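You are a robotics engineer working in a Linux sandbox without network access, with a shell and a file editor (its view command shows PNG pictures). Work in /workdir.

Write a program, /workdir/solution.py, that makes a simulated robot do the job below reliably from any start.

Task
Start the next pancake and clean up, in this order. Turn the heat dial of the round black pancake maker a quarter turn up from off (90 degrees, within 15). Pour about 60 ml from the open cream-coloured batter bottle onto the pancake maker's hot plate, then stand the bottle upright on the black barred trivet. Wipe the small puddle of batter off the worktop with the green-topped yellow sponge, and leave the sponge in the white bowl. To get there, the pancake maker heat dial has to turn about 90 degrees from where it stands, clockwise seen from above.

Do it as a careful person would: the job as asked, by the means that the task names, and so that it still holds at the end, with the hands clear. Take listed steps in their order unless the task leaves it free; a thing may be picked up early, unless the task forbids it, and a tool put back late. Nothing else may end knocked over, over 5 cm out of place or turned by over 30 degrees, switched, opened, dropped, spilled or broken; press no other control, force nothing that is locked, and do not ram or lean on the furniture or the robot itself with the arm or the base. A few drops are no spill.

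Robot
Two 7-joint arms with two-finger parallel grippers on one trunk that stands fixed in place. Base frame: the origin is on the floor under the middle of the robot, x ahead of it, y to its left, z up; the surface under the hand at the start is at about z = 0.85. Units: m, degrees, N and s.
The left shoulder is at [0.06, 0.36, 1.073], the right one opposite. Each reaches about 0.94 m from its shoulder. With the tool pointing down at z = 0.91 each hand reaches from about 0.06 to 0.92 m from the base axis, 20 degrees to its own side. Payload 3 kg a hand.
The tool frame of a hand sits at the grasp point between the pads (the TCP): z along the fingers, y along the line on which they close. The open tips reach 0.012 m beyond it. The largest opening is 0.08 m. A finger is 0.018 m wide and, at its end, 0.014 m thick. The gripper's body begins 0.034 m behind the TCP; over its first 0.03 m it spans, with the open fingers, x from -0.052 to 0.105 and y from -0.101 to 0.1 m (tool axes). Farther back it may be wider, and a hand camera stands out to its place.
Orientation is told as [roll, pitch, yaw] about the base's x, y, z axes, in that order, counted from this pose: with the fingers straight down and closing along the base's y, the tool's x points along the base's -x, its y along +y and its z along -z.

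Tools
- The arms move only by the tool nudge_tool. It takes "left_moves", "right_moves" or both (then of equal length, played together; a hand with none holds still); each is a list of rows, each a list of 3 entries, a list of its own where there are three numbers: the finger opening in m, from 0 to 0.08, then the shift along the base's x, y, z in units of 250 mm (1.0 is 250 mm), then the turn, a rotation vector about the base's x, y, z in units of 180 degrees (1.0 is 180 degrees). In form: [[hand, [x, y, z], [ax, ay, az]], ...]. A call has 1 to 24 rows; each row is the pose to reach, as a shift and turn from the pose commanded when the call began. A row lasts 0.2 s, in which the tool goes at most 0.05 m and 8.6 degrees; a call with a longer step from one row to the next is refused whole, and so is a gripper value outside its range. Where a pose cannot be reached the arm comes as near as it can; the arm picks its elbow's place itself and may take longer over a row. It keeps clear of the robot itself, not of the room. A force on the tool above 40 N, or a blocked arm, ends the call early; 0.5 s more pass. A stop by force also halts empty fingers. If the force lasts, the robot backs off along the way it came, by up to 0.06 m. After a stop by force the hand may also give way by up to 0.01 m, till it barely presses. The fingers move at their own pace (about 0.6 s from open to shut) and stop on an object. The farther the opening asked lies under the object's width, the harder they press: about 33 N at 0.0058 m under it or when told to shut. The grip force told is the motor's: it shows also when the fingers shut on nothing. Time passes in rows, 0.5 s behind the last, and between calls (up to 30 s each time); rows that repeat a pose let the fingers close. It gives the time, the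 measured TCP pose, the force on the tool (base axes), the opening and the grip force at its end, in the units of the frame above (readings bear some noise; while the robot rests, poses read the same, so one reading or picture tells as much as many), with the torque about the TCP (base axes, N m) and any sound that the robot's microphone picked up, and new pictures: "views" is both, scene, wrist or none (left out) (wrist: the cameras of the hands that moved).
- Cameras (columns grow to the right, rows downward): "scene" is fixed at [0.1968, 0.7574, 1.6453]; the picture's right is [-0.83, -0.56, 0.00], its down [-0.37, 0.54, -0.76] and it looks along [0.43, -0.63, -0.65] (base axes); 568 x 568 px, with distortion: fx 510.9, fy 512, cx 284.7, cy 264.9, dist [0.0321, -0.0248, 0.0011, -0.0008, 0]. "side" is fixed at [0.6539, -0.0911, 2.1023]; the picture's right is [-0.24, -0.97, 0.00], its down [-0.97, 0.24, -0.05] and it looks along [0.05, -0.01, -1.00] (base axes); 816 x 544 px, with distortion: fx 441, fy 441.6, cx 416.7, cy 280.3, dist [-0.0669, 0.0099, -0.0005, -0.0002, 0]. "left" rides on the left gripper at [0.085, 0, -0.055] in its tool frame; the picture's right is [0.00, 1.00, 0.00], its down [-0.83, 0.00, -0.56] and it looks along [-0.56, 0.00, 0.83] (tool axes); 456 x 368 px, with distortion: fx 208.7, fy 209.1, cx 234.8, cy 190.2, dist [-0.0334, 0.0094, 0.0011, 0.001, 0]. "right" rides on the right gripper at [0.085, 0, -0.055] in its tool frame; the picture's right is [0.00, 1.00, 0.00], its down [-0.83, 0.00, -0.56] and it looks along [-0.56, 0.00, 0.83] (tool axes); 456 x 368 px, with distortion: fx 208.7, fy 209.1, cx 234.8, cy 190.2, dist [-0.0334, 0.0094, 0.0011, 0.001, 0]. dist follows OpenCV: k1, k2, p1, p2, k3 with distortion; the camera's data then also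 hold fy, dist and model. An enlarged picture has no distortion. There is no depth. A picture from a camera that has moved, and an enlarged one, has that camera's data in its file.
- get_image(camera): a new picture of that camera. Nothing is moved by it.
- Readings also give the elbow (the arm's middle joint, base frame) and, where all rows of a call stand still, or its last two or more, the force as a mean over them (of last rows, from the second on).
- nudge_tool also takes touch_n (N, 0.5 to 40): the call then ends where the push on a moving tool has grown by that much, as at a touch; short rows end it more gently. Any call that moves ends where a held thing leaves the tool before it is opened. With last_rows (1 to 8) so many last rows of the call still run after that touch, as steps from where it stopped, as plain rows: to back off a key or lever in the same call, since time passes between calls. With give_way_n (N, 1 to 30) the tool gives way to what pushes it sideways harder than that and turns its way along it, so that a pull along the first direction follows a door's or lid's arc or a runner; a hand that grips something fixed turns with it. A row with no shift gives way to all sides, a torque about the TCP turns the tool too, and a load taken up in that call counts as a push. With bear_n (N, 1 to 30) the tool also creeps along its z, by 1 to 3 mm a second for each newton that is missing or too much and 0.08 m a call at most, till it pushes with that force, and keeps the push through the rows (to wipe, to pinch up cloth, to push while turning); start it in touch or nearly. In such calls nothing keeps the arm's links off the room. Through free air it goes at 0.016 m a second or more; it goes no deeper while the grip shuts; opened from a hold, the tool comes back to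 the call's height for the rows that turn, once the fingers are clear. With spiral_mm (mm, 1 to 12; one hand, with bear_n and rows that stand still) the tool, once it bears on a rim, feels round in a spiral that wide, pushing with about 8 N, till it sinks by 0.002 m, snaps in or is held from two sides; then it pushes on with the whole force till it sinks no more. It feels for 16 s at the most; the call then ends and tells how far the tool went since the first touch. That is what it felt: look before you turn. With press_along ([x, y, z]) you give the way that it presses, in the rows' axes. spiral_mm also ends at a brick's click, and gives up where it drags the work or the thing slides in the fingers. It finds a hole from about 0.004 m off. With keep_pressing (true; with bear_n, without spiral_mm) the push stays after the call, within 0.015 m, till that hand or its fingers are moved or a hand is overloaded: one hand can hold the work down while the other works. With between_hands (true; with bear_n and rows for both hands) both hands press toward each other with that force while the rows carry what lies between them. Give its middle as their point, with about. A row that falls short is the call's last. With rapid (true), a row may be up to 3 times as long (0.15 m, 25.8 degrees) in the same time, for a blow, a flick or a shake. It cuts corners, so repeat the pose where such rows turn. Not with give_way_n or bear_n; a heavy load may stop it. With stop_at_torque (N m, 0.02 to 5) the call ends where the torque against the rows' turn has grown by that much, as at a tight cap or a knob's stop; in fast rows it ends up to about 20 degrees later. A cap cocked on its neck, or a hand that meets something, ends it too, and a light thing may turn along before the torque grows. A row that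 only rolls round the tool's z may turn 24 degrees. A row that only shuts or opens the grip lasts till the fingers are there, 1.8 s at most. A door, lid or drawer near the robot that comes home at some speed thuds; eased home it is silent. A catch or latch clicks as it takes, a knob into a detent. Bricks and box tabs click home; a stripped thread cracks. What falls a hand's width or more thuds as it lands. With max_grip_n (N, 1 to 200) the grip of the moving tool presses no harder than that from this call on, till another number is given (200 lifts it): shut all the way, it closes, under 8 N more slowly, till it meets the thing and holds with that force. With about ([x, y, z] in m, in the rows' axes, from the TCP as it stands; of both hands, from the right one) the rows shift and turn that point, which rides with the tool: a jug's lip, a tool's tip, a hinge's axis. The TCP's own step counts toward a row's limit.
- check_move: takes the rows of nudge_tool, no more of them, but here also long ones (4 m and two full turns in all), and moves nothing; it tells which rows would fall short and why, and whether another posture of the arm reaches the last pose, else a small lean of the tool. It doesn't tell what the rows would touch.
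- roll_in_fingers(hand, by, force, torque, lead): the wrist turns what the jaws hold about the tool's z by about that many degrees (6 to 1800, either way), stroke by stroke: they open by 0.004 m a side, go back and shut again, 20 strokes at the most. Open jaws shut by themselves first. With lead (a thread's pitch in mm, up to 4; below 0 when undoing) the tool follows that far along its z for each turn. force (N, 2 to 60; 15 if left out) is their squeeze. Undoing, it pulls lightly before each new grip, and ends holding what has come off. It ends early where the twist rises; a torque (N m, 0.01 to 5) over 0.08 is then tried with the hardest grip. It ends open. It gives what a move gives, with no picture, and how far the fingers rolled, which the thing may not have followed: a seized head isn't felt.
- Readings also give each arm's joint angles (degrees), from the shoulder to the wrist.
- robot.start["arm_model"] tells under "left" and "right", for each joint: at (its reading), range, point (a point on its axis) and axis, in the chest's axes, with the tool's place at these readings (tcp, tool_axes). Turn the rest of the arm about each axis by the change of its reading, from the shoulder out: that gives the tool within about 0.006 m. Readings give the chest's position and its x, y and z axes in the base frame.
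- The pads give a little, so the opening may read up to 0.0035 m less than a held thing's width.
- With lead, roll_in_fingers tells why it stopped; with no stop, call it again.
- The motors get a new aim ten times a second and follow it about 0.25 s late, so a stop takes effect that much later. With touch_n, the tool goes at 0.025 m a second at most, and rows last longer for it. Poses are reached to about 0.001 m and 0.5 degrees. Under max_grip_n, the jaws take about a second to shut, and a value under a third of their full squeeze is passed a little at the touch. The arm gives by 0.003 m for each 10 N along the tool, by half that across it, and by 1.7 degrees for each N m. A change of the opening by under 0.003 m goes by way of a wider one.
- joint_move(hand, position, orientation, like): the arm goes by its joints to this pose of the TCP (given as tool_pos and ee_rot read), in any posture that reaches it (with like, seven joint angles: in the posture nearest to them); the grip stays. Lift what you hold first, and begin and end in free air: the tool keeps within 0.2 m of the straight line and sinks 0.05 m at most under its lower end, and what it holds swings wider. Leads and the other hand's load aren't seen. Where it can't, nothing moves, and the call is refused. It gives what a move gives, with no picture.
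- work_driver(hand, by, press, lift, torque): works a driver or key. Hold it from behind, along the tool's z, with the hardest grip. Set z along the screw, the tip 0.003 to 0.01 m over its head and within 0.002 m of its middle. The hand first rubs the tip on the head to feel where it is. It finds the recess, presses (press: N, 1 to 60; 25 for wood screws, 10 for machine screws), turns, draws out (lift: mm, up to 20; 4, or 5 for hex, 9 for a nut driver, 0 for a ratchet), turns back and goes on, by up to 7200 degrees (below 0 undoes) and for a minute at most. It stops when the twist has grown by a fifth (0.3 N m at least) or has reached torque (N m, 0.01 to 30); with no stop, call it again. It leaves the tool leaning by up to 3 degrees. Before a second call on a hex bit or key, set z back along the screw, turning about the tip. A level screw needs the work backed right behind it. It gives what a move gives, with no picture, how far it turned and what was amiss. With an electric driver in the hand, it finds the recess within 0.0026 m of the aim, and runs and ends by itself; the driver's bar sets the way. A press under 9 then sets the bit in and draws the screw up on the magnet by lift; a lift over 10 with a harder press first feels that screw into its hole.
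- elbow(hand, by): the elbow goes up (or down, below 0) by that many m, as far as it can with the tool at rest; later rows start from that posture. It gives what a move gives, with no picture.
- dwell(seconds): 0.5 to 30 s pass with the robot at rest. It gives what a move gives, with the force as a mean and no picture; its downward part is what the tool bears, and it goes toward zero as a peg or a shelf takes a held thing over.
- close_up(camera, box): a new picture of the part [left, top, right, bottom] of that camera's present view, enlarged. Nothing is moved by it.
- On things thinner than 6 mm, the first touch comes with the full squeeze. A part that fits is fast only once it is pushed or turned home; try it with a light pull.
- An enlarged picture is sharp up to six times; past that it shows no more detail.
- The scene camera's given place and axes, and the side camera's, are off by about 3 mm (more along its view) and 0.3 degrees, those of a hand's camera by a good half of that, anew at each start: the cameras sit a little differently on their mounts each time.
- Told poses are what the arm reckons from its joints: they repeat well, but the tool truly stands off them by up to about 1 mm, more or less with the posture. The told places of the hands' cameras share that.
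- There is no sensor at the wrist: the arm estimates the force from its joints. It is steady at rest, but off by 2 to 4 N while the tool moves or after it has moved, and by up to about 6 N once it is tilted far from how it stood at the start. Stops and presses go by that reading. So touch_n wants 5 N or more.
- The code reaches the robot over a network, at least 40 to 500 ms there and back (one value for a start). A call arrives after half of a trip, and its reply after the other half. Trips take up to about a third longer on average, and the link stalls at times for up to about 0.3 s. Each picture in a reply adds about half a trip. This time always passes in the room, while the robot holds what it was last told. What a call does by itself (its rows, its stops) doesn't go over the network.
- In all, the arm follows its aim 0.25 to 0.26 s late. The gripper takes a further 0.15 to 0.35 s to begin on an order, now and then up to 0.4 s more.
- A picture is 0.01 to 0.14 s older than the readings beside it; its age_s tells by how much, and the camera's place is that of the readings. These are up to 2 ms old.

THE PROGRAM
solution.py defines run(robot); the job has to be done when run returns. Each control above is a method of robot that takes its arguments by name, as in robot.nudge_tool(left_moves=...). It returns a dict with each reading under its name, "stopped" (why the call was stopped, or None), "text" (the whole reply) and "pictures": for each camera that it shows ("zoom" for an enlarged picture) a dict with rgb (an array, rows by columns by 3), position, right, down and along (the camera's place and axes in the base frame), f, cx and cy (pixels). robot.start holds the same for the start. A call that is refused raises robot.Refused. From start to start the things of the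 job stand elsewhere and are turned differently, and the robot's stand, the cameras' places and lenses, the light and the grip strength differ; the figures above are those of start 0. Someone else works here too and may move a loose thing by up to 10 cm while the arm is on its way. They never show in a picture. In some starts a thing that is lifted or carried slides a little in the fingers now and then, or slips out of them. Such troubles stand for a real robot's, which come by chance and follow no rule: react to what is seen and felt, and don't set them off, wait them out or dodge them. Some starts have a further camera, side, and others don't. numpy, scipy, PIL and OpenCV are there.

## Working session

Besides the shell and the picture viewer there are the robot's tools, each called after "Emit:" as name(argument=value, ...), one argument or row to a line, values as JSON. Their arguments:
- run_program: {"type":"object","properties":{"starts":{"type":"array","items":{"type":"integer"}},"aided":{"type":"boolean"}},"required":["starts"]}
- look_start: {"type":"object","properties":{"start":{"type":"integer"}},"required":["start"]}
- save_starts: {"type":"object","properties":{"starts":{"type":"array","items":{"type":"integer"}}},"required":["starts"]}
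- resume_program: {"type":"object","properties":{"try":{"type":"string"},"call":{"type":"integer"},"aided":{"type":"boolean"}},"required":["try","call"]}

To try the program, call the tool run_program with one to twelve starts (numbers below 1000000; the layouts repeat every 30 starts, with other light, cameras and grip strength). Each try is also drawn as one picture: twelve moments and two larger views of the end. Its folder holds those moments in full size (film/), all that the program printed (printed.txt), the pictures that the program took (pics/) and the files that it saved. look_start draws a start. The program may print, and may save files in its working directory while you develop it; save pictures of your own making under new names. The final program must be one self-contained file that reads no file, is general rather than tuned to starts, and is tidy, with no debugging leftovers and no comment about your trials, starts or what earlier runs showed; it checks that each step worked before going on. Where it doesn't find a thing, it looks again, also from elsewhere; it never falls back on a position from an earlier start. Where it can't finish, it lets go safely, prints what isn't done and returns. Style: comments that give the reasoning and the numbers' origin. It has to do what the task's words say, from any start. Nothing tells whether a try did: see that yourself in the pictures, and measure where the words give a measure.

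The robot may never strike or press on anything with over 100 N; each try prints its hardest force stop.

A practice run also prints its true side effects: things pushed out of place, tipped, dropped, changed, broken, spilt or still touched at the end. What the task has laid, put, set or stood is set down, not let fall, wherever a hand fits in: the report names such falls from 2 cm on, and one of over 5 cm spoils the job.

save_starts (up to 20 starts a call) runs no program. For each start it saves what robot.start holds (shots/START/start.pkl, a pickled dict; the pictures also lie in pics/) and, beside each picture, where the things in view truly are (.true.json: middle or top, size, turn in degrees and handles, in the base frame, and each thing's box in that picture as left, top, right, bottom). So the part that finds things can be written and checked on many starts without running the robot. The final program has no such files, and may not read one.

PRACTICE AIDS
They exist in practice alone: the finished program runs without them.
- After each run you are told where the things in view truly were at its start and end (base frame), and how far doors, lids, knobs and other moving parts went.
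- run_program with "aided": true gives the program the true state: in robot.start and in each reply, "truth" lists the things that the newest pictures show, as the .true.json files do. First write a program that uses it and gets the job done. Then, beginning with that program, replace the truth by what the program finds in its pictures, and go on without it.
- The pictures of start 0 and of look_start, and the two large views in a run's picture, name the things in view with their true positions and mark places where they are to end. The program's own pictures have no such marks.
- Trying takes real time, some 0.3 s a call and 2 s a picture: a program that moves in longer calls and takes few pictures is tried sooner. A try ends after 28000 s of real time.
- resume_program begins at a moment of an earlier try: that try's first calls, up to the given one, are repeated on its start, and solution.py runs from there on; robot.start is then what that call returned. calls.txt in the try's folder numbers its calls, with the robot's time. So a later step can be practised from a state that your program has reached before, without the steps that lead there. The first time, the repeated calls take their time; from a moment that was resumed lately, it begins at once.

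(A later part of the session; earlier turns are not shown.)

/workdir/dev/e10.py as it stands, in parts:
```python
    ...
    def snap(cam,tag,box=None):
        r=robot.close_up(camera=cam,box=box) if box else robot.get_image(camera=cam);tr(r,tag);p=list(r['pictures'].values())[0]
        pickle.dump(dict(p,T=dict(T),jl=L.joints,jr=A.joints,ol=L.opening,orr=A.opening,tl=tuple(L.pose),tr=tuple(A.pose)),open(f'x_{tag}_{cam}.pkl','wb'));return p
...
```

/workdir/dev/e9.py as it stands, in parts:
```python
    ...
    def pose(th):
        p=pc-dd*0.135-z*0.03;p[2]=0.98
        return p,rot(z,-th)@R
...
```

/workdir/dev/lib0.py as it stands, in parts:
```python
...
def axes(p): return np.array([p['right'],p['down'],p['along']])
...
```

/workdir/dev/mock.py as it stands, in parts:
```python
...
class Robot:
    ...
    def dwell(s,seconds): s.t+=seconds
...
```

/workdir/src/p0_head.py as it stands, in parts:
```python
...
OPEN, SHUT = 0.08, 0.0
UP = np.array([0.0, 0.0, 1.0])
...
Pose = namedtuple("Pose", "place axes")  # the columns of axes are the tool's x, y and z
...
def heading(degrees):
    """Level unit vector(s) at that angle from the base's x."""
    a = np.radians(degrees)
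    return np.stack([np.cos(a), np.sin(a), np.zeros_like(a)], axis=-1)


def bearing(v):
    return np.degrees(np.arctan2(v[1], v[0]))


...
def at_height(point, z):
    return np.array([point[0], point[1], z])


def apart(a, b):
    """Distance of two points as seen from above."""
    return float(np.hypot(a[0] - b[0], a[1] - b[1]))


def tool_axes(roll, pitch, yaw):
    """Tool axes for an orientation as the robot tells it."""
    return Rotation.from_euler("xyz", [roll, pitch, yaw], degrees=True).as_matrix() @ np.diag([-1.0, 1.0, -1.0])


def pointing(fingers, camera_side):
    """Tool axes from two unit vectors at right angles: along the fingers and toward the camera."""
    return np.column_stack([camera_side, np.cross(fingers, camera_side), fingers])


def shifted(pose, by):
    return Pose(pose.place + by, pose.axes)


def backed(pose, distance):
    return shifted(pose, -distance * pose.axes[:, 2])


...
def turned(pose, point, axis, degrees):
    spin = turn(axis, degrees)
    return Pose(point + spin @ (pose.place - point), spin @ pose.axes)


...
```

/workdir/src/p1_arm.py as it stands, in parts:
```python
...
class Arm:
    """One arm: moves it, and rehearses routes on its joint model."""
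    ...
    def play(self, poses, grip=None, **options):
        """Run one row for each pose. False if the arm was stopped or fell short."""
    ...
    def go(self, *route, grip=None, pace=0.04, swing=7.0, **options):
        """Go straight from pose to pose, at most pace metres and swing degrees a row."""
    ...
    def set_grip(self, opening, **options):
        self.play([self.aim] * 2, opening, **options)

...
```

View /tmp/a.png

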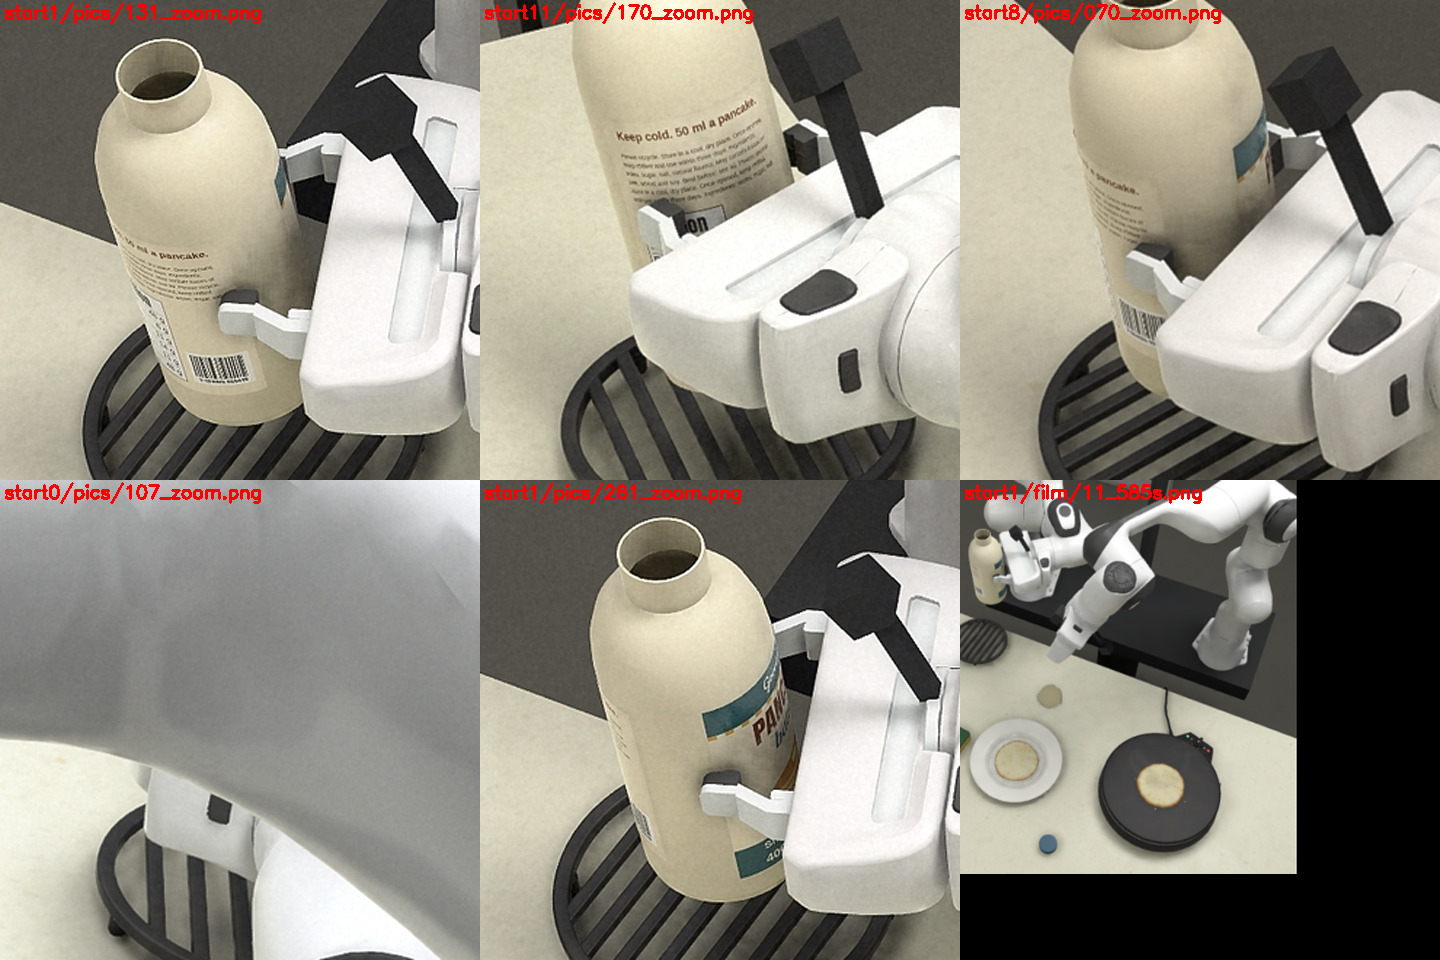

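```bash
cd /workdir && sed -n 60,64p runs/015_start11/calls.txt | cut -c1-300; for d in runs/009_* runs/011_* runs/012_* runs/013_*; do echo -n "$d: "; grep -oE "\b0\.0[67][0-9]{1,2}\b" $d/printed.txt | uniq | tr '\n' ' ' | cut -c1-150; echo; done; head -c 1200 runs/013_start11/printed.txt
```

```text
60 126.4 s dwell
61 126.5 s get_image
62 130.2 s nudge_tool
63 135.8 s nudge_tool
64 137.3 s nudge_tool
runs/009_start0: 
runs/009_start1: 
runs/009_start2: 
runs/009_start5: 
runs/011_start120: 0.0776 

runs/011_start150: 0.0799 0.0778 0.0799 0.0778 0.0774 0.0799 

runs/011_start180: 0.0797 0.0766 0.0797 0.0766 0.0797 

runs/011_start210: 0.0799 0.0775 0.0799 0.0775 0.0799 

runs/011_start240: 0.0799 0.0778 0.0799 0.0774 0.0799 

runs/011_start30: 0.0795 0.0799 0.0769 0.0795 0.0769 0.0795 

runs/011_start60: 0.0779 

runs/011_start90: 0.0799 0.0777 0.0799 0.0777 0.0799 

runs/012_start30: 0.0799 0.0772 0.0682 0.0799 0.068 0.0799 0.067 0.0799 0.0679 0.0799 0.0678 0.0799 0.068 0.0799 

runs/012_start60: 0.0777 0.0694 0.0691 0.0688 0.0685 0.0692 

runs/012_start90: 0.0799 0.0777 0.0685 0.0799 0.0689 0.0799 0.0679 0.0799 0.0684 0.0799 0.0689 0.0799 0.0687 0.0799 

runs/013_start1: 0.065 0.0718 0.065 0.069 0.0676 0.069 0.067 0.0692 0.067 0.0678 0.0797 0.078 0.0797 0.078 0.0797 0.0694 0.072 

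runs/013_start10: 0.0798 0.0699 0.0718 

runs/013_start11: 0.0765 0.0762 0.0758 0.0755 0.0641 0.0781 0.076 0.0715 

runs/013_start12: 0.0799 0.0651 0.0799 0.066 0.0799 0.0657 0.0767 0.0663 0.0767 0.0737 0.0734 0.0799 0.0664 0.067 0.0716 

runs/013_start13: 0.0729 0.077 0.0769 0.0768 0.0765 0.0603 0.0722 0.0721 0.078 0.0715 

runs/013_start19: 0.0783 0.0648 0.0708 0.0714 

runs/013_start26: 0.0799 0.0616 0.0799 0.073 0.074 0.0731 0.0796 0.0744 0.0796 0.0799 0.0724 

runs/013_start3: 0.0799 0.068 0.0719 

runs/013_start6: 0.0649 0.065 0.0648 0.0784 0.067 0.0673 0.0716 

runs/013_start7: 0.0799 0.0728 0.0799 0.0726 0.0799 0.0726 0.0799 0.0726 0.0799 0.0726 0.0799 0.0726 0.0727 0.077 0.0796 0.0637 0.068 0.0713 

runs/013_start8: 0.0797 0.0662 0.0687 0.0684 0.068 0.077 0.0685 0.077 0.072 0.0723 

runs/013_start9: 0.0799 0.0781 0.0779 0.0778 0.0776 0.0799 0.0634 0.0716 

1.2 right [0.5248, -0.3298, 1.2685] 0.08 0.1 [-1.4, -0.5, 0.1]  
2.7 left [0.5262, 0.2795, 1.2679] 0.08 0.1 [1.0, -2.1, -0.2]  
5.4 left [0.6133, 0.3396, 0.9745] 0.08 0.0 [-0.1, -2.5, 0.2]  
9.6 left [0.5934, 0.3459, 0.9246] 0.0302 0.0 [0.4, 0.0, 1.6]  
10.8 left [0.6006, 0.3435, 0.9061] 0.0302 0.1 [1.2, -0.8, 2.4]  
13.6 left [0.6008, 0.3435, 0.9062] 0.0078 14.7 [1.7, -0.7, 1.2]  
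16.8 left [0.6009, 0.3433, 0.9063] 0.0078 14.5 [-2.9, -0.8, 0.7]  
18.0 left [0.6009, 0.3433, 0.9064] 0.0299 0.1 [-1.7, -0.9, 0.3]  
19.2 left [0.57, 0.3526, 0.9788] 0.0299 0.1 [1.7, 0.8, 0.3]  
20.9 left [0.6139, 0.3396, 0.9744] 0.08 0.2 [-1.3, 0.5, 0.8]  
25.1 left [0.7455, 0.3467, 1.2163] 0.08 0.2 [1.3, 0.9, 0.2]  
# pick 4 0.024
30.9 right [0.4586, -0.0359, 1.1687] 0.08 0.0 [-1.3, 0.0, -1.6]  
32.9 right [0.4284, 0.0499, 1.1452] 0.08 0.1 [-0.7, -0.6, -1.6]  
34.9 right [0.4286, 0.0491, 1.0349] 0.08 0.1 [-2.2, 0.5, -0.4]  
36.5 right [0.4285, 0.0495, 0.945] 0.08 0.0 [-2.7, -0.3, -0.3]  
37.9 right [0.4665, 0.0178, 0.9452] 0.08 0.1 [-2.1, -1.4, 0.6]  
40.3 right [0.5053, -0.0145, 0.9454] 0.08 0.0 [-1.8, 0.0, -0.5]  
42.1 right [0.5051, -0.0147, 0.9454] 0.0765 35.9 [-1.6, -1.5, -0.1]  
   moved b5 batte
```

```bash
cd /workdir && python3 - <<'E'
import glob,re
for d in sorted(glob.glob('runs/00[5-9]_*')+glob.glob('runs/01[0-3]_*')):
    o=[];f=0
    for l in open(d+'/printed.txt'):
        m=re.match(r'([\d.]+) right \[.*?\] ([\d.]+) ([\d.]+) ',l)
        if m and .06<float(m[2])<.0799 and float(m[3])>5:
            if not o or o[-1][1]!=m[2]: o.append((m[1],m[2]))
            f=m[3];t=m[1]
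    if o: print(d,f,'N',' '.join(f'{a}:{b[3:]}' for a,b in o),'..',t)
E
sed -n 1,60p dev/e9.py | cut -c1-200 | grep -n -i -E "grip|short"
```

```text
runs/013_start11 32.8 N 42.1:765 44.4:762 47.8:758 51.0:755 .. 67.1
runs/013_start12 37.1 N 41.2:767 47.0:737 50.2:734 .. 64.7
runs/013_start13 36.8 N 40.9:77 43.1:769 48.1:768 51.4:765 .. 66.7
runs/013_start19 22.1 N 49.3:783 .. 77.9
runs/013_start6 22.7 N 43.7:784 .. 72.1
runs/013_start9 27.6 N 45.8:781 48.0:779 51.4:778 54.5:776 .. 70.6
```

```bash
cd /workdir && cat dev/e9.py | cut -c1-220 | head -40; for d in runs/012_start30 runs/011_start150 runs/013_start1 runs/013_start7 runs/013_start26; do echo $d; grep -E "0\.0[67][0-9]" $d/printed.txt | grep -v moved| head -12 | cut -c1-150; done
```

```text
def run(robot):
    rng=np.random.default_rng(int(robot.start['left_tool_pos'][0]*1e4))
    NH=int(rng.integers(6,20))
    L=Arm(robot,'left');A=Arm(robot,'right')
    RL=rpy(0,34,70)
    pc=np.array([0.5,0.03,0.85]);watch=pc+[0,0.2,0.36]
    L.cam_to(watch+[0,0.2,0],RL,g=0.08)
    c=np.array([0.541,0.017,0.945])
    z=azv(-25);R=frame(z,UP)
    A.go([0.5,-0.15,1.2],rpy(0,0,110))
    A.go(c-z*0.08+UP*0.2,R,0.08)
    r=A.go(c-z*0.08,views='wrist');keep(r,'pre');bt(r)
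    c[:2]=truth(r)['batter bottle']['centre'][:2]
    A.go(c-z*0.07)
    r=A.go(c-z*0.022,step=0.01)
    r=A.go(g=0,hold=2)
    r=A.go(A.p+UP*0.06,step=0.015,views='wrist');keep(r,'held');bt(r)
    az=0;z=azv(az);R=frame(z,UP);dd=azv(az+90)
    def pose(th):
        p=pc-dd*0.135-z*0.03;p[2]=0.98
        return p,rot(z,-th)@R
    r=A.go(*pose(0),step=0.025,views='wrist');bt(r)
    m=np.array(truth(r)['batter bottle']['centre'])+UP*0.106
    def level(n):
        L.cam_to(m+UP*0.11,RL)
        r=L.cam_to(m+UP*0.056,RL,views='wrist')
        r=zoom_at(robot,'left',r['pictures']['left'],m,60);keep(r,n)
    level('l0');L.cam_to(watch,RL)
    A.play([(*pose(a),0) for a in np.r_[5:81:5,83,85]])
    print('# hold rows',NH)
    A.play([(*pose(a),0) for a in np.r_[87,89,90.5,[91.5]*NH,88,82]])
    A.play([(*pose(a),0) for a in np.r_[76:0:-6,0]])
    r=robot.get_image(camera='left');keep(r,'l1e')
    level('l1')
    robot.dwell(seconds=10)
    level('l2')
    print('\n'*2500)
runs/012_start30
t=3.0 left at [0.5132 0.4669 1.1172] err 0.7mm 0.2deg open 0.0799 gf 0.1 F [1.3 0.2 0.5] M [ 0.2  -0.06 -0.16] q [-5.6, -2.1, -18.0, 113.9, 23.5, 92.8
t=7.0 right at [ 0.5004 -0.15    1.1998] err 0.4mm 0.2deg open 0.0799 gf 0.1 F [ 1.  -0.5  1.7] M [ 0.07 -0.05  0.1 ] q [22.2, -13.5, 3.0, 114.5, 0.6,
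t=11.5 right at [0.4691 0.05   1.1446] err 1.1mm 0.2deg open 0.0799 gf 0.1 F [-0.3 -1.9  3.4] M [0.22 0.62 0.41] q [34.5, 9.3, 33.3, 120.8, -92.3, 95.
t=14.2 right at [0.4688 0.0499 0.945 ] err 1.0mm 0.2deg open 0.0799 gf 0.1 F [ 0.8 -2.1  4.8] M [0.32 0.71 0.36] q [40.1, 33.5, 28.5, 118.9, -98.2, 10
t=15.3 right at [0.4774 0.0463 0.9452] err 0.4mm 0.1deg open 0.0799 gf 0.1 F [-1.1 -1.8  4.3] M [0.22 0.67 0.28] q [39.5, 33.4, 28.0, 118.9, -99.0, 10
t=17.0 right at [0.5209 0.0263 0.946 ] err 1.0mm 0.2deg open 0.0799 gf 0.0 F [-0.9 -1.   4.1] M [0.21 0.68 0.24] q [36.5, 32.7, 25.1, 118.8, -103.0, 9
t=18.8 right at [0.521  0.0261 0.9459] err 0.9mm 0.2deg open 0.0772 gf 30.0 F [-1.  -1.4  6.9] M [0.22 0.73 0.28] q [36.5, 32.6, 25.1, 118.9, -103.0, 
t=20.4 right at [0.5214 0.0258 1.0049] err 0.6mm 0.3deg open 0.0772 gf 29.9 F [ 0.  -1.5  0.1] M [0.27 0.85 0.23] q [35.3, 24.7, 26.2, 120.9, -100.9, 
t=22.6 right at [ 0.4701 -0.1059  0.9797] err 1.0mm 0.4deg open 0.0772 gf 29.9 F [ 1.2 -1.5 -0.3] M [0.14 0.89 0.31] q [26.8, 0.3, 21.4, 157.5, -129.6
t=26.3 left at [ 0.5061 -0.0682  1.1133] err 0.8mm 0.3deg open 0.0799 gf 0.0 F [ 0.8  2.  -2. ] M [-0.14  0.06 -0.19] q [21.5, 6.3, 15.1, 109.6, 36.4,
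t=27.5 left at [ 0.5067 -0.068   1.0592] err 0.5mm 0.3deg open 0.0799 gf 0.0 F [-0.5  0.5 -0.9] M [ 0.   -0.12 -0.05] q [21.8, 9.3, 15.5, 113.5, 38.5,
t=30.6 left at [0.5135 0.2675 1.1177] err 0.9mm 0.3deg open 0.0799 gf 0.1 F [-0.2  1.2 -0.7] M [-0.02 -0.1  -0.16] q [2.8, -10.2, -3.7, 124.7, 31.6, 8
runs/011_start150
t=18.5 left at [0.6948 0.425  1.1629] err 0.6mm 0.5deg open 0.0799 gf 0.0 F [-1.5 -0.6  0.1] M [ 0.12 -0.14  0.18] q [-16.1, 28.6, 1.4, 66.1, 27.2, 10
t=22.4 right at [ 0.5001 -0.1494  1.2003] err 0.7mm 0.3deg open 0.0799 gf 0.1 F [ 0.2  0.3 -1.6] M [-0.14 -0.09  0.05] q [20.3, -13.6, 4.8, 114.5, 0.9
t=26.8 right at [0.4687 0.0504 1.1452] err 0.5mm 0.1deg open 0.0799 gf 0.1 F [ 2.1  1.6 -0.5] M [ 0.08  0.21 -0.31] q [32.9, 9.5, 35.2, 120.8, -92.6, 
t=29.4 right at [0.4687 0.0511 0.9455] err 0.6mm 0.1deg open 0.0799 gf 0.1 F [ 3.   0.7 -1.7] M [ 0.21  0.12 -0.41] q [39.0, 34.0, 29.8, 118.7, -98.9,
t=30.4 right at [0.4776 0.0469 0.9454] err 0.5mm 0.1deg open 0.0799 gf 0.0 F [1.7 2.5 0.6] M [ 0.25  0.45 -0.45] q [38.4, 33.8, 29.2, 118.8, -99.7, 10
t=32.1 right at [0.5207 0.0264 0.9458] err 0.9mm 0.2deg open 0.0799 gf 0.0 F [ 1.7  0.8 -0.8] M [ 0.24  0.35 -0.27] q [34.2, 33.5, 27.8, 118.6, -103.9
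t=33.8 right at [0.5208 0.0265 0.9454] err 0.5mm 0.1deg open 0.0778 gf 23.0 F [ 2.2  1.1 -1.1] M [ 0.09  0.35 -0.26] q [34.3, 33.6, 27.8, 118.6, -103.
t=35.9 right at [0.5211 0.0264 1.0456] err 0.6mm 0.2deg open 0.0778 gf 23.8 F [ 2.7  1.6 -5.1] M [ 0.28  0.3  -0.32] q [32.1, 20.4, 29.6, 121.2, -100.
t=38.2 right at [0.6505 0.1528 1.0396] err 0.8mm 0.0deg open 0.0778 gf 23.6 F [ 1.3  1.7 -5.3] M [ 0.4   0.36 -0.58] q [29.0, 36.9, 25.8, 96.8, -127.7
t=40.2 left at [0.6864 0.1902 1.1734] err 0.6mm 0.3deg open 0.0799 gf 0.0 F [-0.4  0.   0.7] M [ 0.24 -0.13  0.06] q [-0.9, 20.9, 8.0, 78.6, 29.8, 89.
t=41.2 left at [0.6863 0.1898 1.1228] err 0.6mm 0.1deg open 0.0799 gf 0.0 F [-1.9  0.4  1.4] M [-0.04 -0.14  0.3 ] q [-0.8, 21.2, 7.9, 85.1, 30.3, 83.
t=43.5 left at [0.6944 0.4253 1.1628] err 0.4mm 0.1deg open 0.0799 gf 0.1 F [-0.9 -1.5  0.6] M [ 0.26 -0.03  0.11] q [-15.8, 28.4, 0.7, 66.5, 27.8, 10
runs/013_start1
79.8 right [0.4264, -0.3261, 0.955] 0.0797 0.0 [1.0, 1.9, 2.4]  
82.0 right [0.402, -0.2601, 0.9551] 0.0797 0.1 [-0.2, 2.3, 1.8]  
84.6 right [0.402, -0.2601, 1.1758] 0.0797 0.0 [-0.5, 2.5, 1.7]  
90.7 right [0.4999, -0.2527, 1.2131] 0.0797 0.0 [0.3, -1.4, 0.4]  
92.6 right [0.4996, -0.3, 1.22] 0.0797 0.0 [1.2, -1.2, 0.9]  
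95.5 right [0.4875, -0.0553, 1.1567] 0.0797 0.0 [3.5, -1.6, 0.2]  
100.5 right [0.7836, -0.2371, 0.9942] 0.0797 0.1 [0.8, -1.6, -0.2]  
102.8 right [0.7834, -0.237, 0.9147] 0.0797 0.0 [1.9, -1.2, 1.7]  
104.9 right [0.7834, -0.2368, 0.8738] 0.0797 0.0 [2.0, -2.6, 1.1]  
147.6 right [0.7658, -0.44, 0.8839] 0.0694 0.0 [0.1, -0.7, 4.3]  
150.1 right [0.765, -0.4399, 1.0022] 0.072 0.0 [0.7, -0.8, -1.4]  
154.2 right [0.5283, -0.0538, 1.1679] 0.072 0.1 [1.8, -3.3, -0.5]  
runs/013_start7
1.6 right [0.5259, -0.3298, 1.2686] 0.0799 0.1 [1.1, 0.6, 0.1]  
3.4 left [0.5259, 0.2796, 1.2686] 0.0799 0.1 [-1.5, -0.5, 0.5]  
7.5 left [0.563, 0.3391, 0.9745] 0.0799 0.1 [-0.7, -1.0, 0.3]  
24.6 left [0.5631, 0.3392, 0.9748] 0.0799 0.1 [-1.0, 0.0, 0.6]  
28.7 left [0.6967, 0.3474, 1.2179] 0.0799 0.1 [-1.0, 0.1, 1.0]  
35.2 right [0.4127, -0.0185, 1.1695] 0.0799 0.1 [2.6, -0.6, -0.4]  
37.3 right [0.3519, 0.0728, 1.1466] 0.0799 0.1 [2.6, -0.2, 0.3]  ['right hand out of reach, approached as far as the arm can: row 6 (row 6: the arm wo
39.4 right [0.3524, 0.0726, 1.1469] 0.0799 0.1 [4.0, 1.3, 0.5]  ['right hand out of reach, approached as far as the arm can: row 1 (row 1: the arm wou
41.0 right [0.3524, 0.0726, 1.1469] 0.0799 0.1 [3.6, 1.3, 0.5]  ['right hand out of reach, approached as far as the arm can: row 1 (row 1: the arm wou
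42.6 right [0.3524, 0.0726, 1.1469] 0.0799 0.0 [3.5, 1.3, 0.5]  ['right hand out of reach, approached as far as the arm can: row 1 (row 1: the arm wou
44.2 right [0.3524, 0.0726, 1.1469] 0.0799 0.0 [3.4, 1.4, 0.3]  ['right hand out of reach, approached as far as the arm can: row 1 (row 1: the arm wou
46.6 right [0.3524, 0.0726, 1.1469] 0.0 17.7 [3.4, 1.8, -0.2]  
runs/013_start26
1.5 right [0.5255, -0.3305, 1.268] 0.0799 0.0 [1.0, 0.1, -2.1]  
3.2 left [0.5262, 0.2803, 1.2687] 0.0799 0.0 [-1.8, -1.0, -0.7]  
6.0 left [0.5636, 0.2895, 0.9754] 0.0799 0.0 [-0.8, -0.8, -1.3]  
21.0 left [0.5632, 0.2902, 0.9745] 0.0799 0.1 [-1.5, -0.1, 0.7]  
24.3 left [0.6975, 0.2963, 1.2184] 0.0799 0.0 [-0.4, -1.5, 0.7]  
30.1 right [0.4241, -0.0616, 1.1691] 0.0799 0.0 [-2.9, -0.9, -0.1]  
32.1 right [0.3674, 0.0058, 1.1451] 0.0799 0.0 [-4.1, -2.5, 1.6]  
34.0 right [0.3672, 0.0058, 1.0352] 0.0799 0.1 [-3.3, -2.6, 3.0]  
35.6 right [0.3673, 0.006, 0.945] 0.0799 0.0 [-4.0, -2.4, 2.3]  
37.0 right [0.405, -0.0266, 0.9453] 0.0799 0.1 [-3.8, -2.6, 1.6]  
39.5 right [0.4441, -0.0589, 0.9451] 0.0799 0.1 [-5.1, -0.6, 0.5]  
64.2 right [0.5351, -0.378, 1.036] 0.0796 0.1 [-0.5, -2.6, -1.7]  ['the right forearm leant on something, up to 5 N', 'stops so far: 1']
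```

```bash
cd /workdir && cat > dev/e12.py <<'E'
def level_grip(foot,az,short=0.018): return Pose(foot+0.095*UP-short*heading(az),pointing(heading(az),UP))
def run(robot):
    L=Arm(robot,'left');A=Arm(robot,'right');T={};out=open('trace.txt','w');R={}
    rd=A.read
    def read(r): rd(r);R.update(r)
    A.read=read
    rng=np.random.default_rng(int(robot.start['left_tool_pos'][0]*1e4+robot.start['pictures']['scene']['f']*100))
    def tr(r,tag):
        t=r['truth'];t=t.get('things',t) if isinstance(t,dict) else t
        for x in t: T[x['name']]=x
        b=T['batter bottle']
        print('%-7s t%5.0f o%.4f gf%2.0f rel%s yaw%5.1f tilt%3d'%(tag,R.get('t',0),A.opening,R.get('right_gripper_force',0),(1e3*(np.array(b['centre'])-A.pose.place)@A.pose.axes).round(1).tolist(),(b['yaw']-bearing(A.pose.axes[:,2]))%30,b['tilt']),file=out,flush=True)
    tr(robot.start,'start');snap=lambda tag:tr(robot.get_image(camera='right'),tag)
    c=lambda:at_height(T['batter bottle']['centre'],.85);home=c()
    L.go(Pose(np.array([.45,.6,1.25]),tool_axes(0,0,0)))
    via=Pose(np.array([.5,-.15,1.2]),tool_axes(0,0,110));g=level_grip(home,-35)
    if not A.go(via,shifted(backed(g,.06),.2*UP),backed(g,.06)): print('fail');return
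    for mg in (14,20,200):
        a=(T['batter bottle']['yaw']+rng.uniform(-11,11)+50)%30-50
        g=level_grip(c()+rng.uniform(-.0015,.0015)*heading(a+90),a,.013)
        if not A.go(backed(g,.025),pace=.02) or not A.go(g,pace=.004): print('fail');break
        snap(f'seat{mg}');A.play([g]*2,.064,max_grip_n=mg);snap('grip')
        if A.opening<.072: A.set_grip(OPEN,max_grip_n=200);A.go(backed(A.aim,.03),pace=.015);continue
        A.go(shifted(g,.01*UP),pace=.004);A.read(robot.dwell(seconds=2))
        if A.opening<.072: A.go(g);A.set_grip(OPEN,max_grip_n=200);A.go(backed(A.aim,.03),pace=.015);snap('lost');continue
        A.go(shifted(g,.1*UP),pace=.015)
        st=level_grip(at_height(T['pancake maker']['centre'],.95)+[.0,-.2,0],0);tl=turned(st,st.place,st.axes[:,2],-60)
        for k in range(2):
            A.go(st,pace=.025,swing=5);snap('carry')
            A.go(tl,st,swing=5);snap('tilt')
            A.go(shifted(level_grip(home,a),.1*UP),pace=.025,swing=5);snap('back')
        A.read(robot.dwell(seconds=10));snap('dwell')
        h=level_grip(home,a);A.go(shifted(h,.025*UP),pace=.015);A.go(shifted(h,-.008*UP),pace=.002,touch_n=7);snap('down')
        A.set_grip(OPEN,max_grip_n=200);snap('open');p=c()
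        A.go(shifted(backed(A.aim,.012),-.024*UP),pace=.004);A.go(backed(A.aim,.03),pace=.01);snap('away')
        print('  dragged',(1e3*(c()-p)).round(),file=out,flush=True)
        if T['batter bottle']['tilt']>15 or apart(c(),p)>.02: break
E
cat src/p0_head.py src/p1_arm.py dev/e12.py > solution.py
```

```text
(no output)
```

Emit:
run_program(
  starts=[0,1,11,12,13,9,41,42,43,36],
  aided=true,
)

```text
start 0: the program ran to its end; ended at 72 s after 33 calls; force stops 1, the hardest at 43 N; side effects: batter tipped; spilled 78 ml or g; batter was dropped, not set down; sponge was laid on the spill, not wiped over it; something was spilt; picture: runs/016_start0/film.png
truly, at the start (base frame, m): pancake maker heat dial middle [0.506, 0.342, 0.894], turned to 0.0 degrees (shut 0.0, open 180.0); batter bottle middle [0.541, 0.017, 0.956], turned -113.0 degrees; pancake maker middle [0.659, 0.295, 0.883], turned 163.0 degrees; trivet middle [0.447, -0.428, 0.859], turned 113.0 degrees; sponge middle [0.447, -0.233, 0.866]; cereal bowl middle [0.909, -0.358, 0.884], turned 102.0 degrees; pancake middle [0.756, -0.1, 0.86]; dinner plate middle [0.755, -0.1, 0.861], turned 180.0 degrees
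truly, at the end (base frame, m): pancake maker heat dial middle [0.506, 0.342, 0.894], turned to 0.0 degrees (shut 0.0, open 180.0); batter bottle middle [0.632, 0.059, 0.892], turned -71.0 degrees; pancake maker middle [0.659, 0.295, 0.883], turned 163.0 degrees; trivet middle [0.447, -0.428, 0.859], turned 113.0 degrees; sponge middle [0.447, -0.233, 0.866]; cereal bowl middle [0.909, -0.358, 0.884], turned 102.0 degrees; pancake maker plug middle [0.365, 0.0, 0.632], turned -90.0 degrees; pancake maker cord middle [0.356, 0.142, 0.656]; pancake middle [0.756, -0.1, 0.86]; dinner plate middle [0.755, -0.1, 0.861], turned 180.0 degrees; bottle cap middle [0.93, 0.08, 0.859], turned -180.0 degrees
truly, parts that move: pancake maker heat dial turns from 0 (shut) to 180 (open) degrees: 0 at the start, 0 to 0 on the way, 0 at the end

start 1: the program ran to its end; ended at 205 s after 95 calls; force stops 2, the hardest at 52 N; side effects: sponge was laid on the spill, not wiped over it; picture: runs/016_start1/film.png
truly, at the start (base frame, m): pancake maker heat dial middle [0.506, 0.391, 0.894], turned to 0.0 degrees (shut 0.0, open 180.0); batter bottle middle [0.403, -0.02, 0.956], turned -77.0 degrees; pancake maker middle [0.659, 0.345, 0.883], turned 163.0 degrees; trivet middle [0.434, -0.347, 0.859], turned 176.0 degrees; sponge middle [0.784, -0.237, 0.866]; cereal bowl middle [0.766, -0.441, 0.884], turned 74.0 degrees
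truly, at the end (base frame, m): pancake maker heat dial middle [0.506, 0.391, 0.894], turned to 0.0 degrees (shut 0.0, open 180.0); batter bottle middle [0.403, -0.022, 0.956], turned -29.0 degrees; pancake maker middle [0.659, 0.345, 0.883], turned 163.0 degrees; trivet middle [0.434, -0.347, 0.859], turned 176.0 degrees; sponge middle [0.784, -0.237, 0.866]; cereal bowl middle [0.766, -0.441, 0.884], turned 74.0 degrees; pancake maker plug middle [0.365, 0.05, 0.632], turned -90.0 degrees; pancake maker cord middle [0.356, 0.192, 0.656]; pancake middle [0.756, -0.05, 0.86]; dinner plate middle [0.755, -0.05, 0.861], turned 180.0 degrees
truly, parts that move: pancake maker heat dial turns from 0 (shut) to 180 (open) degrees: 0 at the start, 0 to 0 on the way, 0 at the end

start 11: the program ran to its end; ended at 68 s after 34 calls; force stops 1, the hardest at 40 N; side effects: sponge was laid on the spill, not wiped over it; picture: runs/016_start11/film.png
truly, at the start (base frame, m): pancake maker heat dial middle [0.606, 0.342, 0.894], turned to 0.0 degrees (shut 0.0, open 180.0); batter bottle middle [0.522, -0.029, 0.956], turned 9.0 degrees; pancake maker middle [0.759, 0.295, 0.883], turned 163.0 degrees; trivet middle [0.585, -0.484, 0.859], turned -94.0 degrees; sponge middle [0.603, -0.259, 0.866]; cereal bowl middle [0.93, -0.419, 0.884], turned -151.0 degrees
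truly, at the end (base frame, m): pancake maker heat dial middle [0.606, 0.342, 0.894], turned to 0.0 degrees (shut 0.0, open 180.0); batter bottle middle [0.726, 0.026, 0.956], turned 81.0 degrees; pancake maker middle [0.759, 0.295, 0.883], turned 163.0 degrees; trivet middle [0.585, -0.484, 0.859], turned -94.0 degrees; sponge middle [0.603, -0.259, 0.866]; cereal bowl middle [0.93, -0.419, 0.884], turned -151.0 degrees; pancake middle [0.856, -0.1, 0.86]; dinner plate middle [0.855, -0.1, 0.861], turned -180.0 degrees; bottle cap middle [1.03, 0.08, 0.859], turned -180.0 degrees; pancake maker cord middle [0.456, 0.142, 0.656]
truly, parts that move: pancake maker heat dial turns from 0 (shut) to 180 (open) degrees: 0 at the start, 0 to 0 on the way, 0 at the end
fail

start 12: the program ran to its end; ended at 176 s after 93 calls; force stops 0; side effects: sponge was laid on the spill, not wiped over it; picture: runs/016_start12/film.png
truly, at the start (base frame, m): pancake maker heat dial middle [0.506, 0.342, 0.894], turned to 0.0 degrees (shut 0.0, open 180.0); batter bottle middle [0.413, -0.08, 0.956], turned -180.0 degrees; pancake maker middle [0.659, 0.295, 0.883], turned 163.0 degrees; trivet middle [0.447, -0.365, 0.859], turned 82.0 degrees; sponge middle [0.642, -0.369, 0.866]; cereal bowl middle [0.894, -0.413, 0.884], turned 78.0 degrees
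truly, at the end (base frame, m): pancake maker heat dial middle [0.506, 0.342, 0.894], turned to 0.0 degrees (shut 0.0, open 180.0); batter bottle middle [0.413, -0.08, 0.956], turned 176.0 degrees; pancake maker middle [0.659, 0.295, 0.883], turned 163.0 degrees; trivet middle [0.447, -0.365, 0.859], turned 82.0 degrees; sponge middle [0.642, -0.369, 0.866]; cereal bowl middle [0.894, -0.413, 0.884], turned 78.0 degrees; pancake maker cord middle [0.356, 0.142, 0.656]; pancake middle [0.756, -0.1, 0.86]; dinner plate middle [0.755, -0.1, 0.861], turned 180.0 degrees
truly, parts that move: pancake maker heat dial turns from 0 (shut) to 180 (open) degrees: 0 at the start, 0 to 0 on the way, 0 at the end

start 13: the program ran to its end; ended at 187 s after 93 calls; force stops 0; side effects: sponge was laid on the spill, not wiped over it; picture: runs/016_start13/film.png
truly, at the start (base frame, m): pancake maker heat dial middle [0.456, 0.441, 0.894], turned to 0.0 degrees (shut 0.0, open 180.0); batter bottle middle [0.353, -0.119, 0.956], turned 39.0 degrees; pancake maker middle [0.609, 0.395, 0.883], turned 163.0 degrees; trivet middle [0.418, -0.335, 0.859], turned -32.0 degrees; sponge middle [0.54, -0.1, 0.866]; cereal bowl middle [0.765, -0.251, 0.884], turned -34.0 degrees; pancake middle [0.706, 0.0, 0.86]; dinner plate middle [0.705, 0.0, 0.861], turned 180.0 degrees
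truly, at the end (base frame, m): pancake maker heat dial middle [0.456, 0.441, 0.894], turned to 0.0 degrees (shut 0.0, open 180.0); batter bottle middle [0.353, -0.119, 0.956], turned 41.0 degrees; pancake maker middle [0.609, 0.395, 0.883], turned 163.0 degrees; trivet middle [0.418, -0.335, 0.859], turned -32.0 degrees; sponge middle [0.54, -0.1, 0.866]; cereal bowl middle [0.765, -0.251, 0.884], turned -34.0 degrees; pancake middle [0.706, 0.0, 0.86]; dinner plate middle [0.705, 0.0, 0.861], turned 180.0 degrees; pancake maker cord middle [0.306, 0.242, 0.656]
truly, parts that move: pancake maker heat dial turns from 0 (shut) to 180 (open) degrees: 0 at the start, 0 to 0 on the way, 0 at the end

start 9: the program ran to its end; ended at 173 s after 93 calls; force stops 0; side effects: sponge was laid on the spill, not wiped over it; picture: runs/016_start9/film.png
truly, at the start (base frame, m): pancake maker heat dial middle [0.556, 0.341, 0.894], turned to 0.0 degrees (shut 0.0, open 180.0); batter bottle middle [0.472, 0.009, 0.956], turned 134.0 degrees; pancake maker middle [0.709, 0.295, 0.883], turned 163.0 degrees; trivet middle [0.507, -0.45, 0.859], turned 105.0 degrees; sponge middle [0.504, -0.238, 0.866]; cereal bowl middle [0.908, -0.429, 0.884], turned 82.0 degrees; pancake middle [0.806, -0.1, 0.86]; dinner plate middle [0.805, -0.1, 0.861], turned 180.0 degrees
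truly, at the end (base frame, m): pancake maker heat dial middle [0.556, 0.341, 0.894], turned to 0.0 degrees (shut 0.0, open 180.0); batter bottle middle [0.474, 0.008, 0.956], turned 128.0 degrees; pancake maker middle [0.709, 0.295, 0.883], turned 163.0 degrees; trivet middle [0.507, -0.45, 0.859], turned 105.0 degrees; sponge middle [0.504, -0.238, 0.866]; cereal bowl middle [0.908, -0.429, 0.884], turned 82.0 degrees; pancake maker plug middle [0.415, 0.0, 0.632], turned -90.0 degrees; pancake maker cord middle [0.406, 0.142, 0.656]; pancake middle [0.806, -0.1, 0.86]; dinner plate middle [0.805, -0.1, 0.861], turned 180.0 degrees
truly, parts that move: pancake maker heat dial turns from 0 (shut) to 180 (open) degrees: 0 at the start, 0 to 0 on the way, 0 at the end

start 41: the program ran to its end; ended at 173 s after 95 calls; force stops 0; side effects: sponge was laid on the spill, not wiped over it; picture: runs/016_start41/film.png
truly, at the start (base frame, m): pancake maker heat dial middle [0.606, 0.342, 0.894], turned to 0.0 degrees (shut 0.0, open 180.0); batter bottle middle [0.522, -0.029, 0.956], turned 9.0 degrees; pancake maker middle [0.759, 0.295, 0.883], turned 163.0 degrees; trivet middle [0.585, -0.484, 0.859], turned -94.0 degrees; sponge middle [0.603, -0.259, 0.866]; cereal bowl middle [0.93, -0.419, 0.884], turned -151.0 degrees; pancake middle [0.856, -0.1, 0.86]; dinner plate middle [0.855, -0.1, 0.861], turned 180.0 degrees
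truly, at the end (base frame, m): pancake maker heat dial middle [0.606, 0.342, 0.894], turned to 0.0 degrees (shut 0.0, open 180.0); batter bottle middle [0.523, -0.03, 0.956], turned 10.0 degrees; pancake maker middle [0.759, 0.295, 0.883], turned 163.0 degrees; trivet middle [0.585, -0.484, 0.859], turned -94.0 degrees; sponge middle [0.603, -0.259, 0.866]; cereal bowl middle [0.93, -0.419, 0.884], turned -151.0 degrees; pancake maker cord middle [0.456, 0.142, 0.656]; pancake middle [0.856, -0.1, 0.86]; dinner plate middle [0.855, -0.1, 0.861], turned 180.0 degrees
truly, parts that move: pancake maker heat dial turns from 0 (shut) to 180 (open) degrees: 0 at the start, 0 to 0 on the way, 0 at the end

start 42: the program ran to its end; ended at 71 s after 34 calls; force stops 2, the hardest at 48 N; side effects: griddle is still touched; batter was dropped, not set down; sponge was laid on the spill, not wiped over it; picture: runs/016_start42/film.png
truly, at the start (base frame, m): pancake maker heat dial middle [0.506, 0.341, 0.894], turned to 0.0 degrees (shut 0.0, open 180.0); batter bottle middle [0.413, -0.08, 0.956], turned -180.0 degrees; pancake maker middle [0.659, 0.295, 0.883], turned 163.0 degrees; trivet middle [0.447, -0.365, 0.859], turned 82.0 degrees; sponge middle [0.642, -0.369, 0.866]; cereal bowl middle [0.894, -0.413, 0.884], turned 78.0 degrees; pancake middle [0.756, -0.1, 0.86]; dinner plate middle [0.755, -0.1, 0.861], turned 180.0 degrees
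truly, at the end (base frame, m): pancake maker heat dial middle [0.507, 0.342, 0.894], turned to 0.0 degrees (shut 0.0, open 180.0); batter bottle middle [0.642, 0.063, 0.956], turned -172.0 degrees; pancake maker middle [0.66, 0.295, 0.883], turned 163.0 degrees; trivet middle [0.447, -0.365, 0.859], turned 82.0 degrees; sponge middle [0.642, -0.369, 0.866]; cereal bowl middle [0.894, -0.413, 0.884], turned 78.0 degrees; pancake middle [0.756, -0.1, 0.86]; dinner plate middle [0.755, -0.1, 0.861], turned 180.0 degrees; bottle cap middle [0.93, 0.08, 0.859], turned 180.0 degrees; pancake maker cord middle [0.357, 0.142, 0.657]; pancake maker plug middle [0.365, 0.0, 0.632], turned -90.0 degrees
truly, parts that move: pancake maker heat dial turns from 0 (shut) to 180 (open) degrees: 0 at the start, 0 to 0 on the way, 0 at the end
fail

start 43: the program ran to its end; ended at 217 s after 94 calls; force stops 0; side effects: sponge was laid on the spill, not wiped over it; picture: runs/016_start43/film.png
truly, at the start (base frame, m): pancake maker heat dial middle [0.456, 0.441, 0.894], turned to 0.0 degrees (shut 0.0, open 180.0); batter bottle middle [0.353, -0.119, 0.956], turned 39.0 degrees; pancake maker middle [0.609, 0.395, 0.883], turned 163.0 degrees; trivet middle [0.418, -0.335, 0.859], turned -32.0 degrees; sponge middle [0.54, -0.1, 0.866]; cereal bowl middle [0.765, -0.251, 0.884], turned -34.0 degrees; bottle cap middle [0.88, 0.18, 0.859], turned 180.0 degrees; pancake middle [0.706, 0.0, 0.86]; dinner plate middle [0.705, 0.0, 0.861], turned 180.0 degrees
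truly, at the end (base frame, m): pancake maker heat dial middle [0.456, 0.441, 0.894], turned to 0.0 degrees (shut 0.0, open 180.0); batter bottle middle [0.353, -0.119, 0.956], turned 47.0 degrees; pancake maker middle [0.609, 0.395, 0.883], turned 163.0 degrees; trivet middle [0.418, -0.335, 0.859], turned -32.0 degrees; sponge middle [0.54, -0.1, 0.866]; cereal bowl middle [0.765, -0.251, 0.884], turned -34.0 degrees; pancake middle [0.706, 0.0, 0.86]; dinner plate middle [0.705, 0.0, 0.861], turned 180.0 degrees; pancake maker cord middle [0.306, 0.242, 0.656]
truly, parts that move: pancake maker heat dial turns from 0 (shut) to 180 (open) degrees: 0 at the start, 0 to 0 on the way, 0 at the end

start 36: the program ran to its end; ended at 183 s after 93 calls; force stops 1, the hardest at 57 N; side effects: sponge was laid on the spill, not wiped over it; picture: runs/016_start36/film.png
truly, at the start (base frame, m): pancake maker heat dial middle [0.606, 0.292, 0.894], turned to 0.0 degrees (shut 0.0, open 180.0); batter bottle middle [0.484, -0.143, 0.956], turned -179.0 degrees; pancake maker middle [0.759, 0.245, 0.883], turned 163.0 degrees; trivet middle [0.539, -0.502, 0.859], turned -180.0 degrees; sponge middle [0.568, -0.301, 0.866]; cereal bowl middle [0.772, -0.465, 0.884], turned 101.0 degrees
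truly, at the end (base frame, m): pancake maker heat dial middle [0.606, 0.292, 0.894], turned to 0.0 degrees (shut 0.0, open 180.0); batter bottle middle [0.485, -0.144, 0.956], turned -178.0 degrees; pancake maker middle [0.759, 0.245, 0.883], turned 163.0 degrees; trivet middle [0.539, -0.502, 0.859], turned -180.0 degrees; sponge middle [0.568, -0.301, 0.866]; cereal bowl middle [0.772, -0.465, 0.884], turned 101.0 degrees; pancake maker plug middle [0.465, -0.05, 0.632], turned -90.0 degrees; pancake maker cord middle [0.456, 0.092, 0.656]; pancake middle [0.856, -0.15, 0.86]; dinner plate middle [0.855, -0.15, 0.861], turned 180.0 degrees
truly, parts that move: pancake maker heat dial turns from 0 (shut) to 180 (open) degrees: 0 at the start, 0 to 0 on the way, 0 at the end
```

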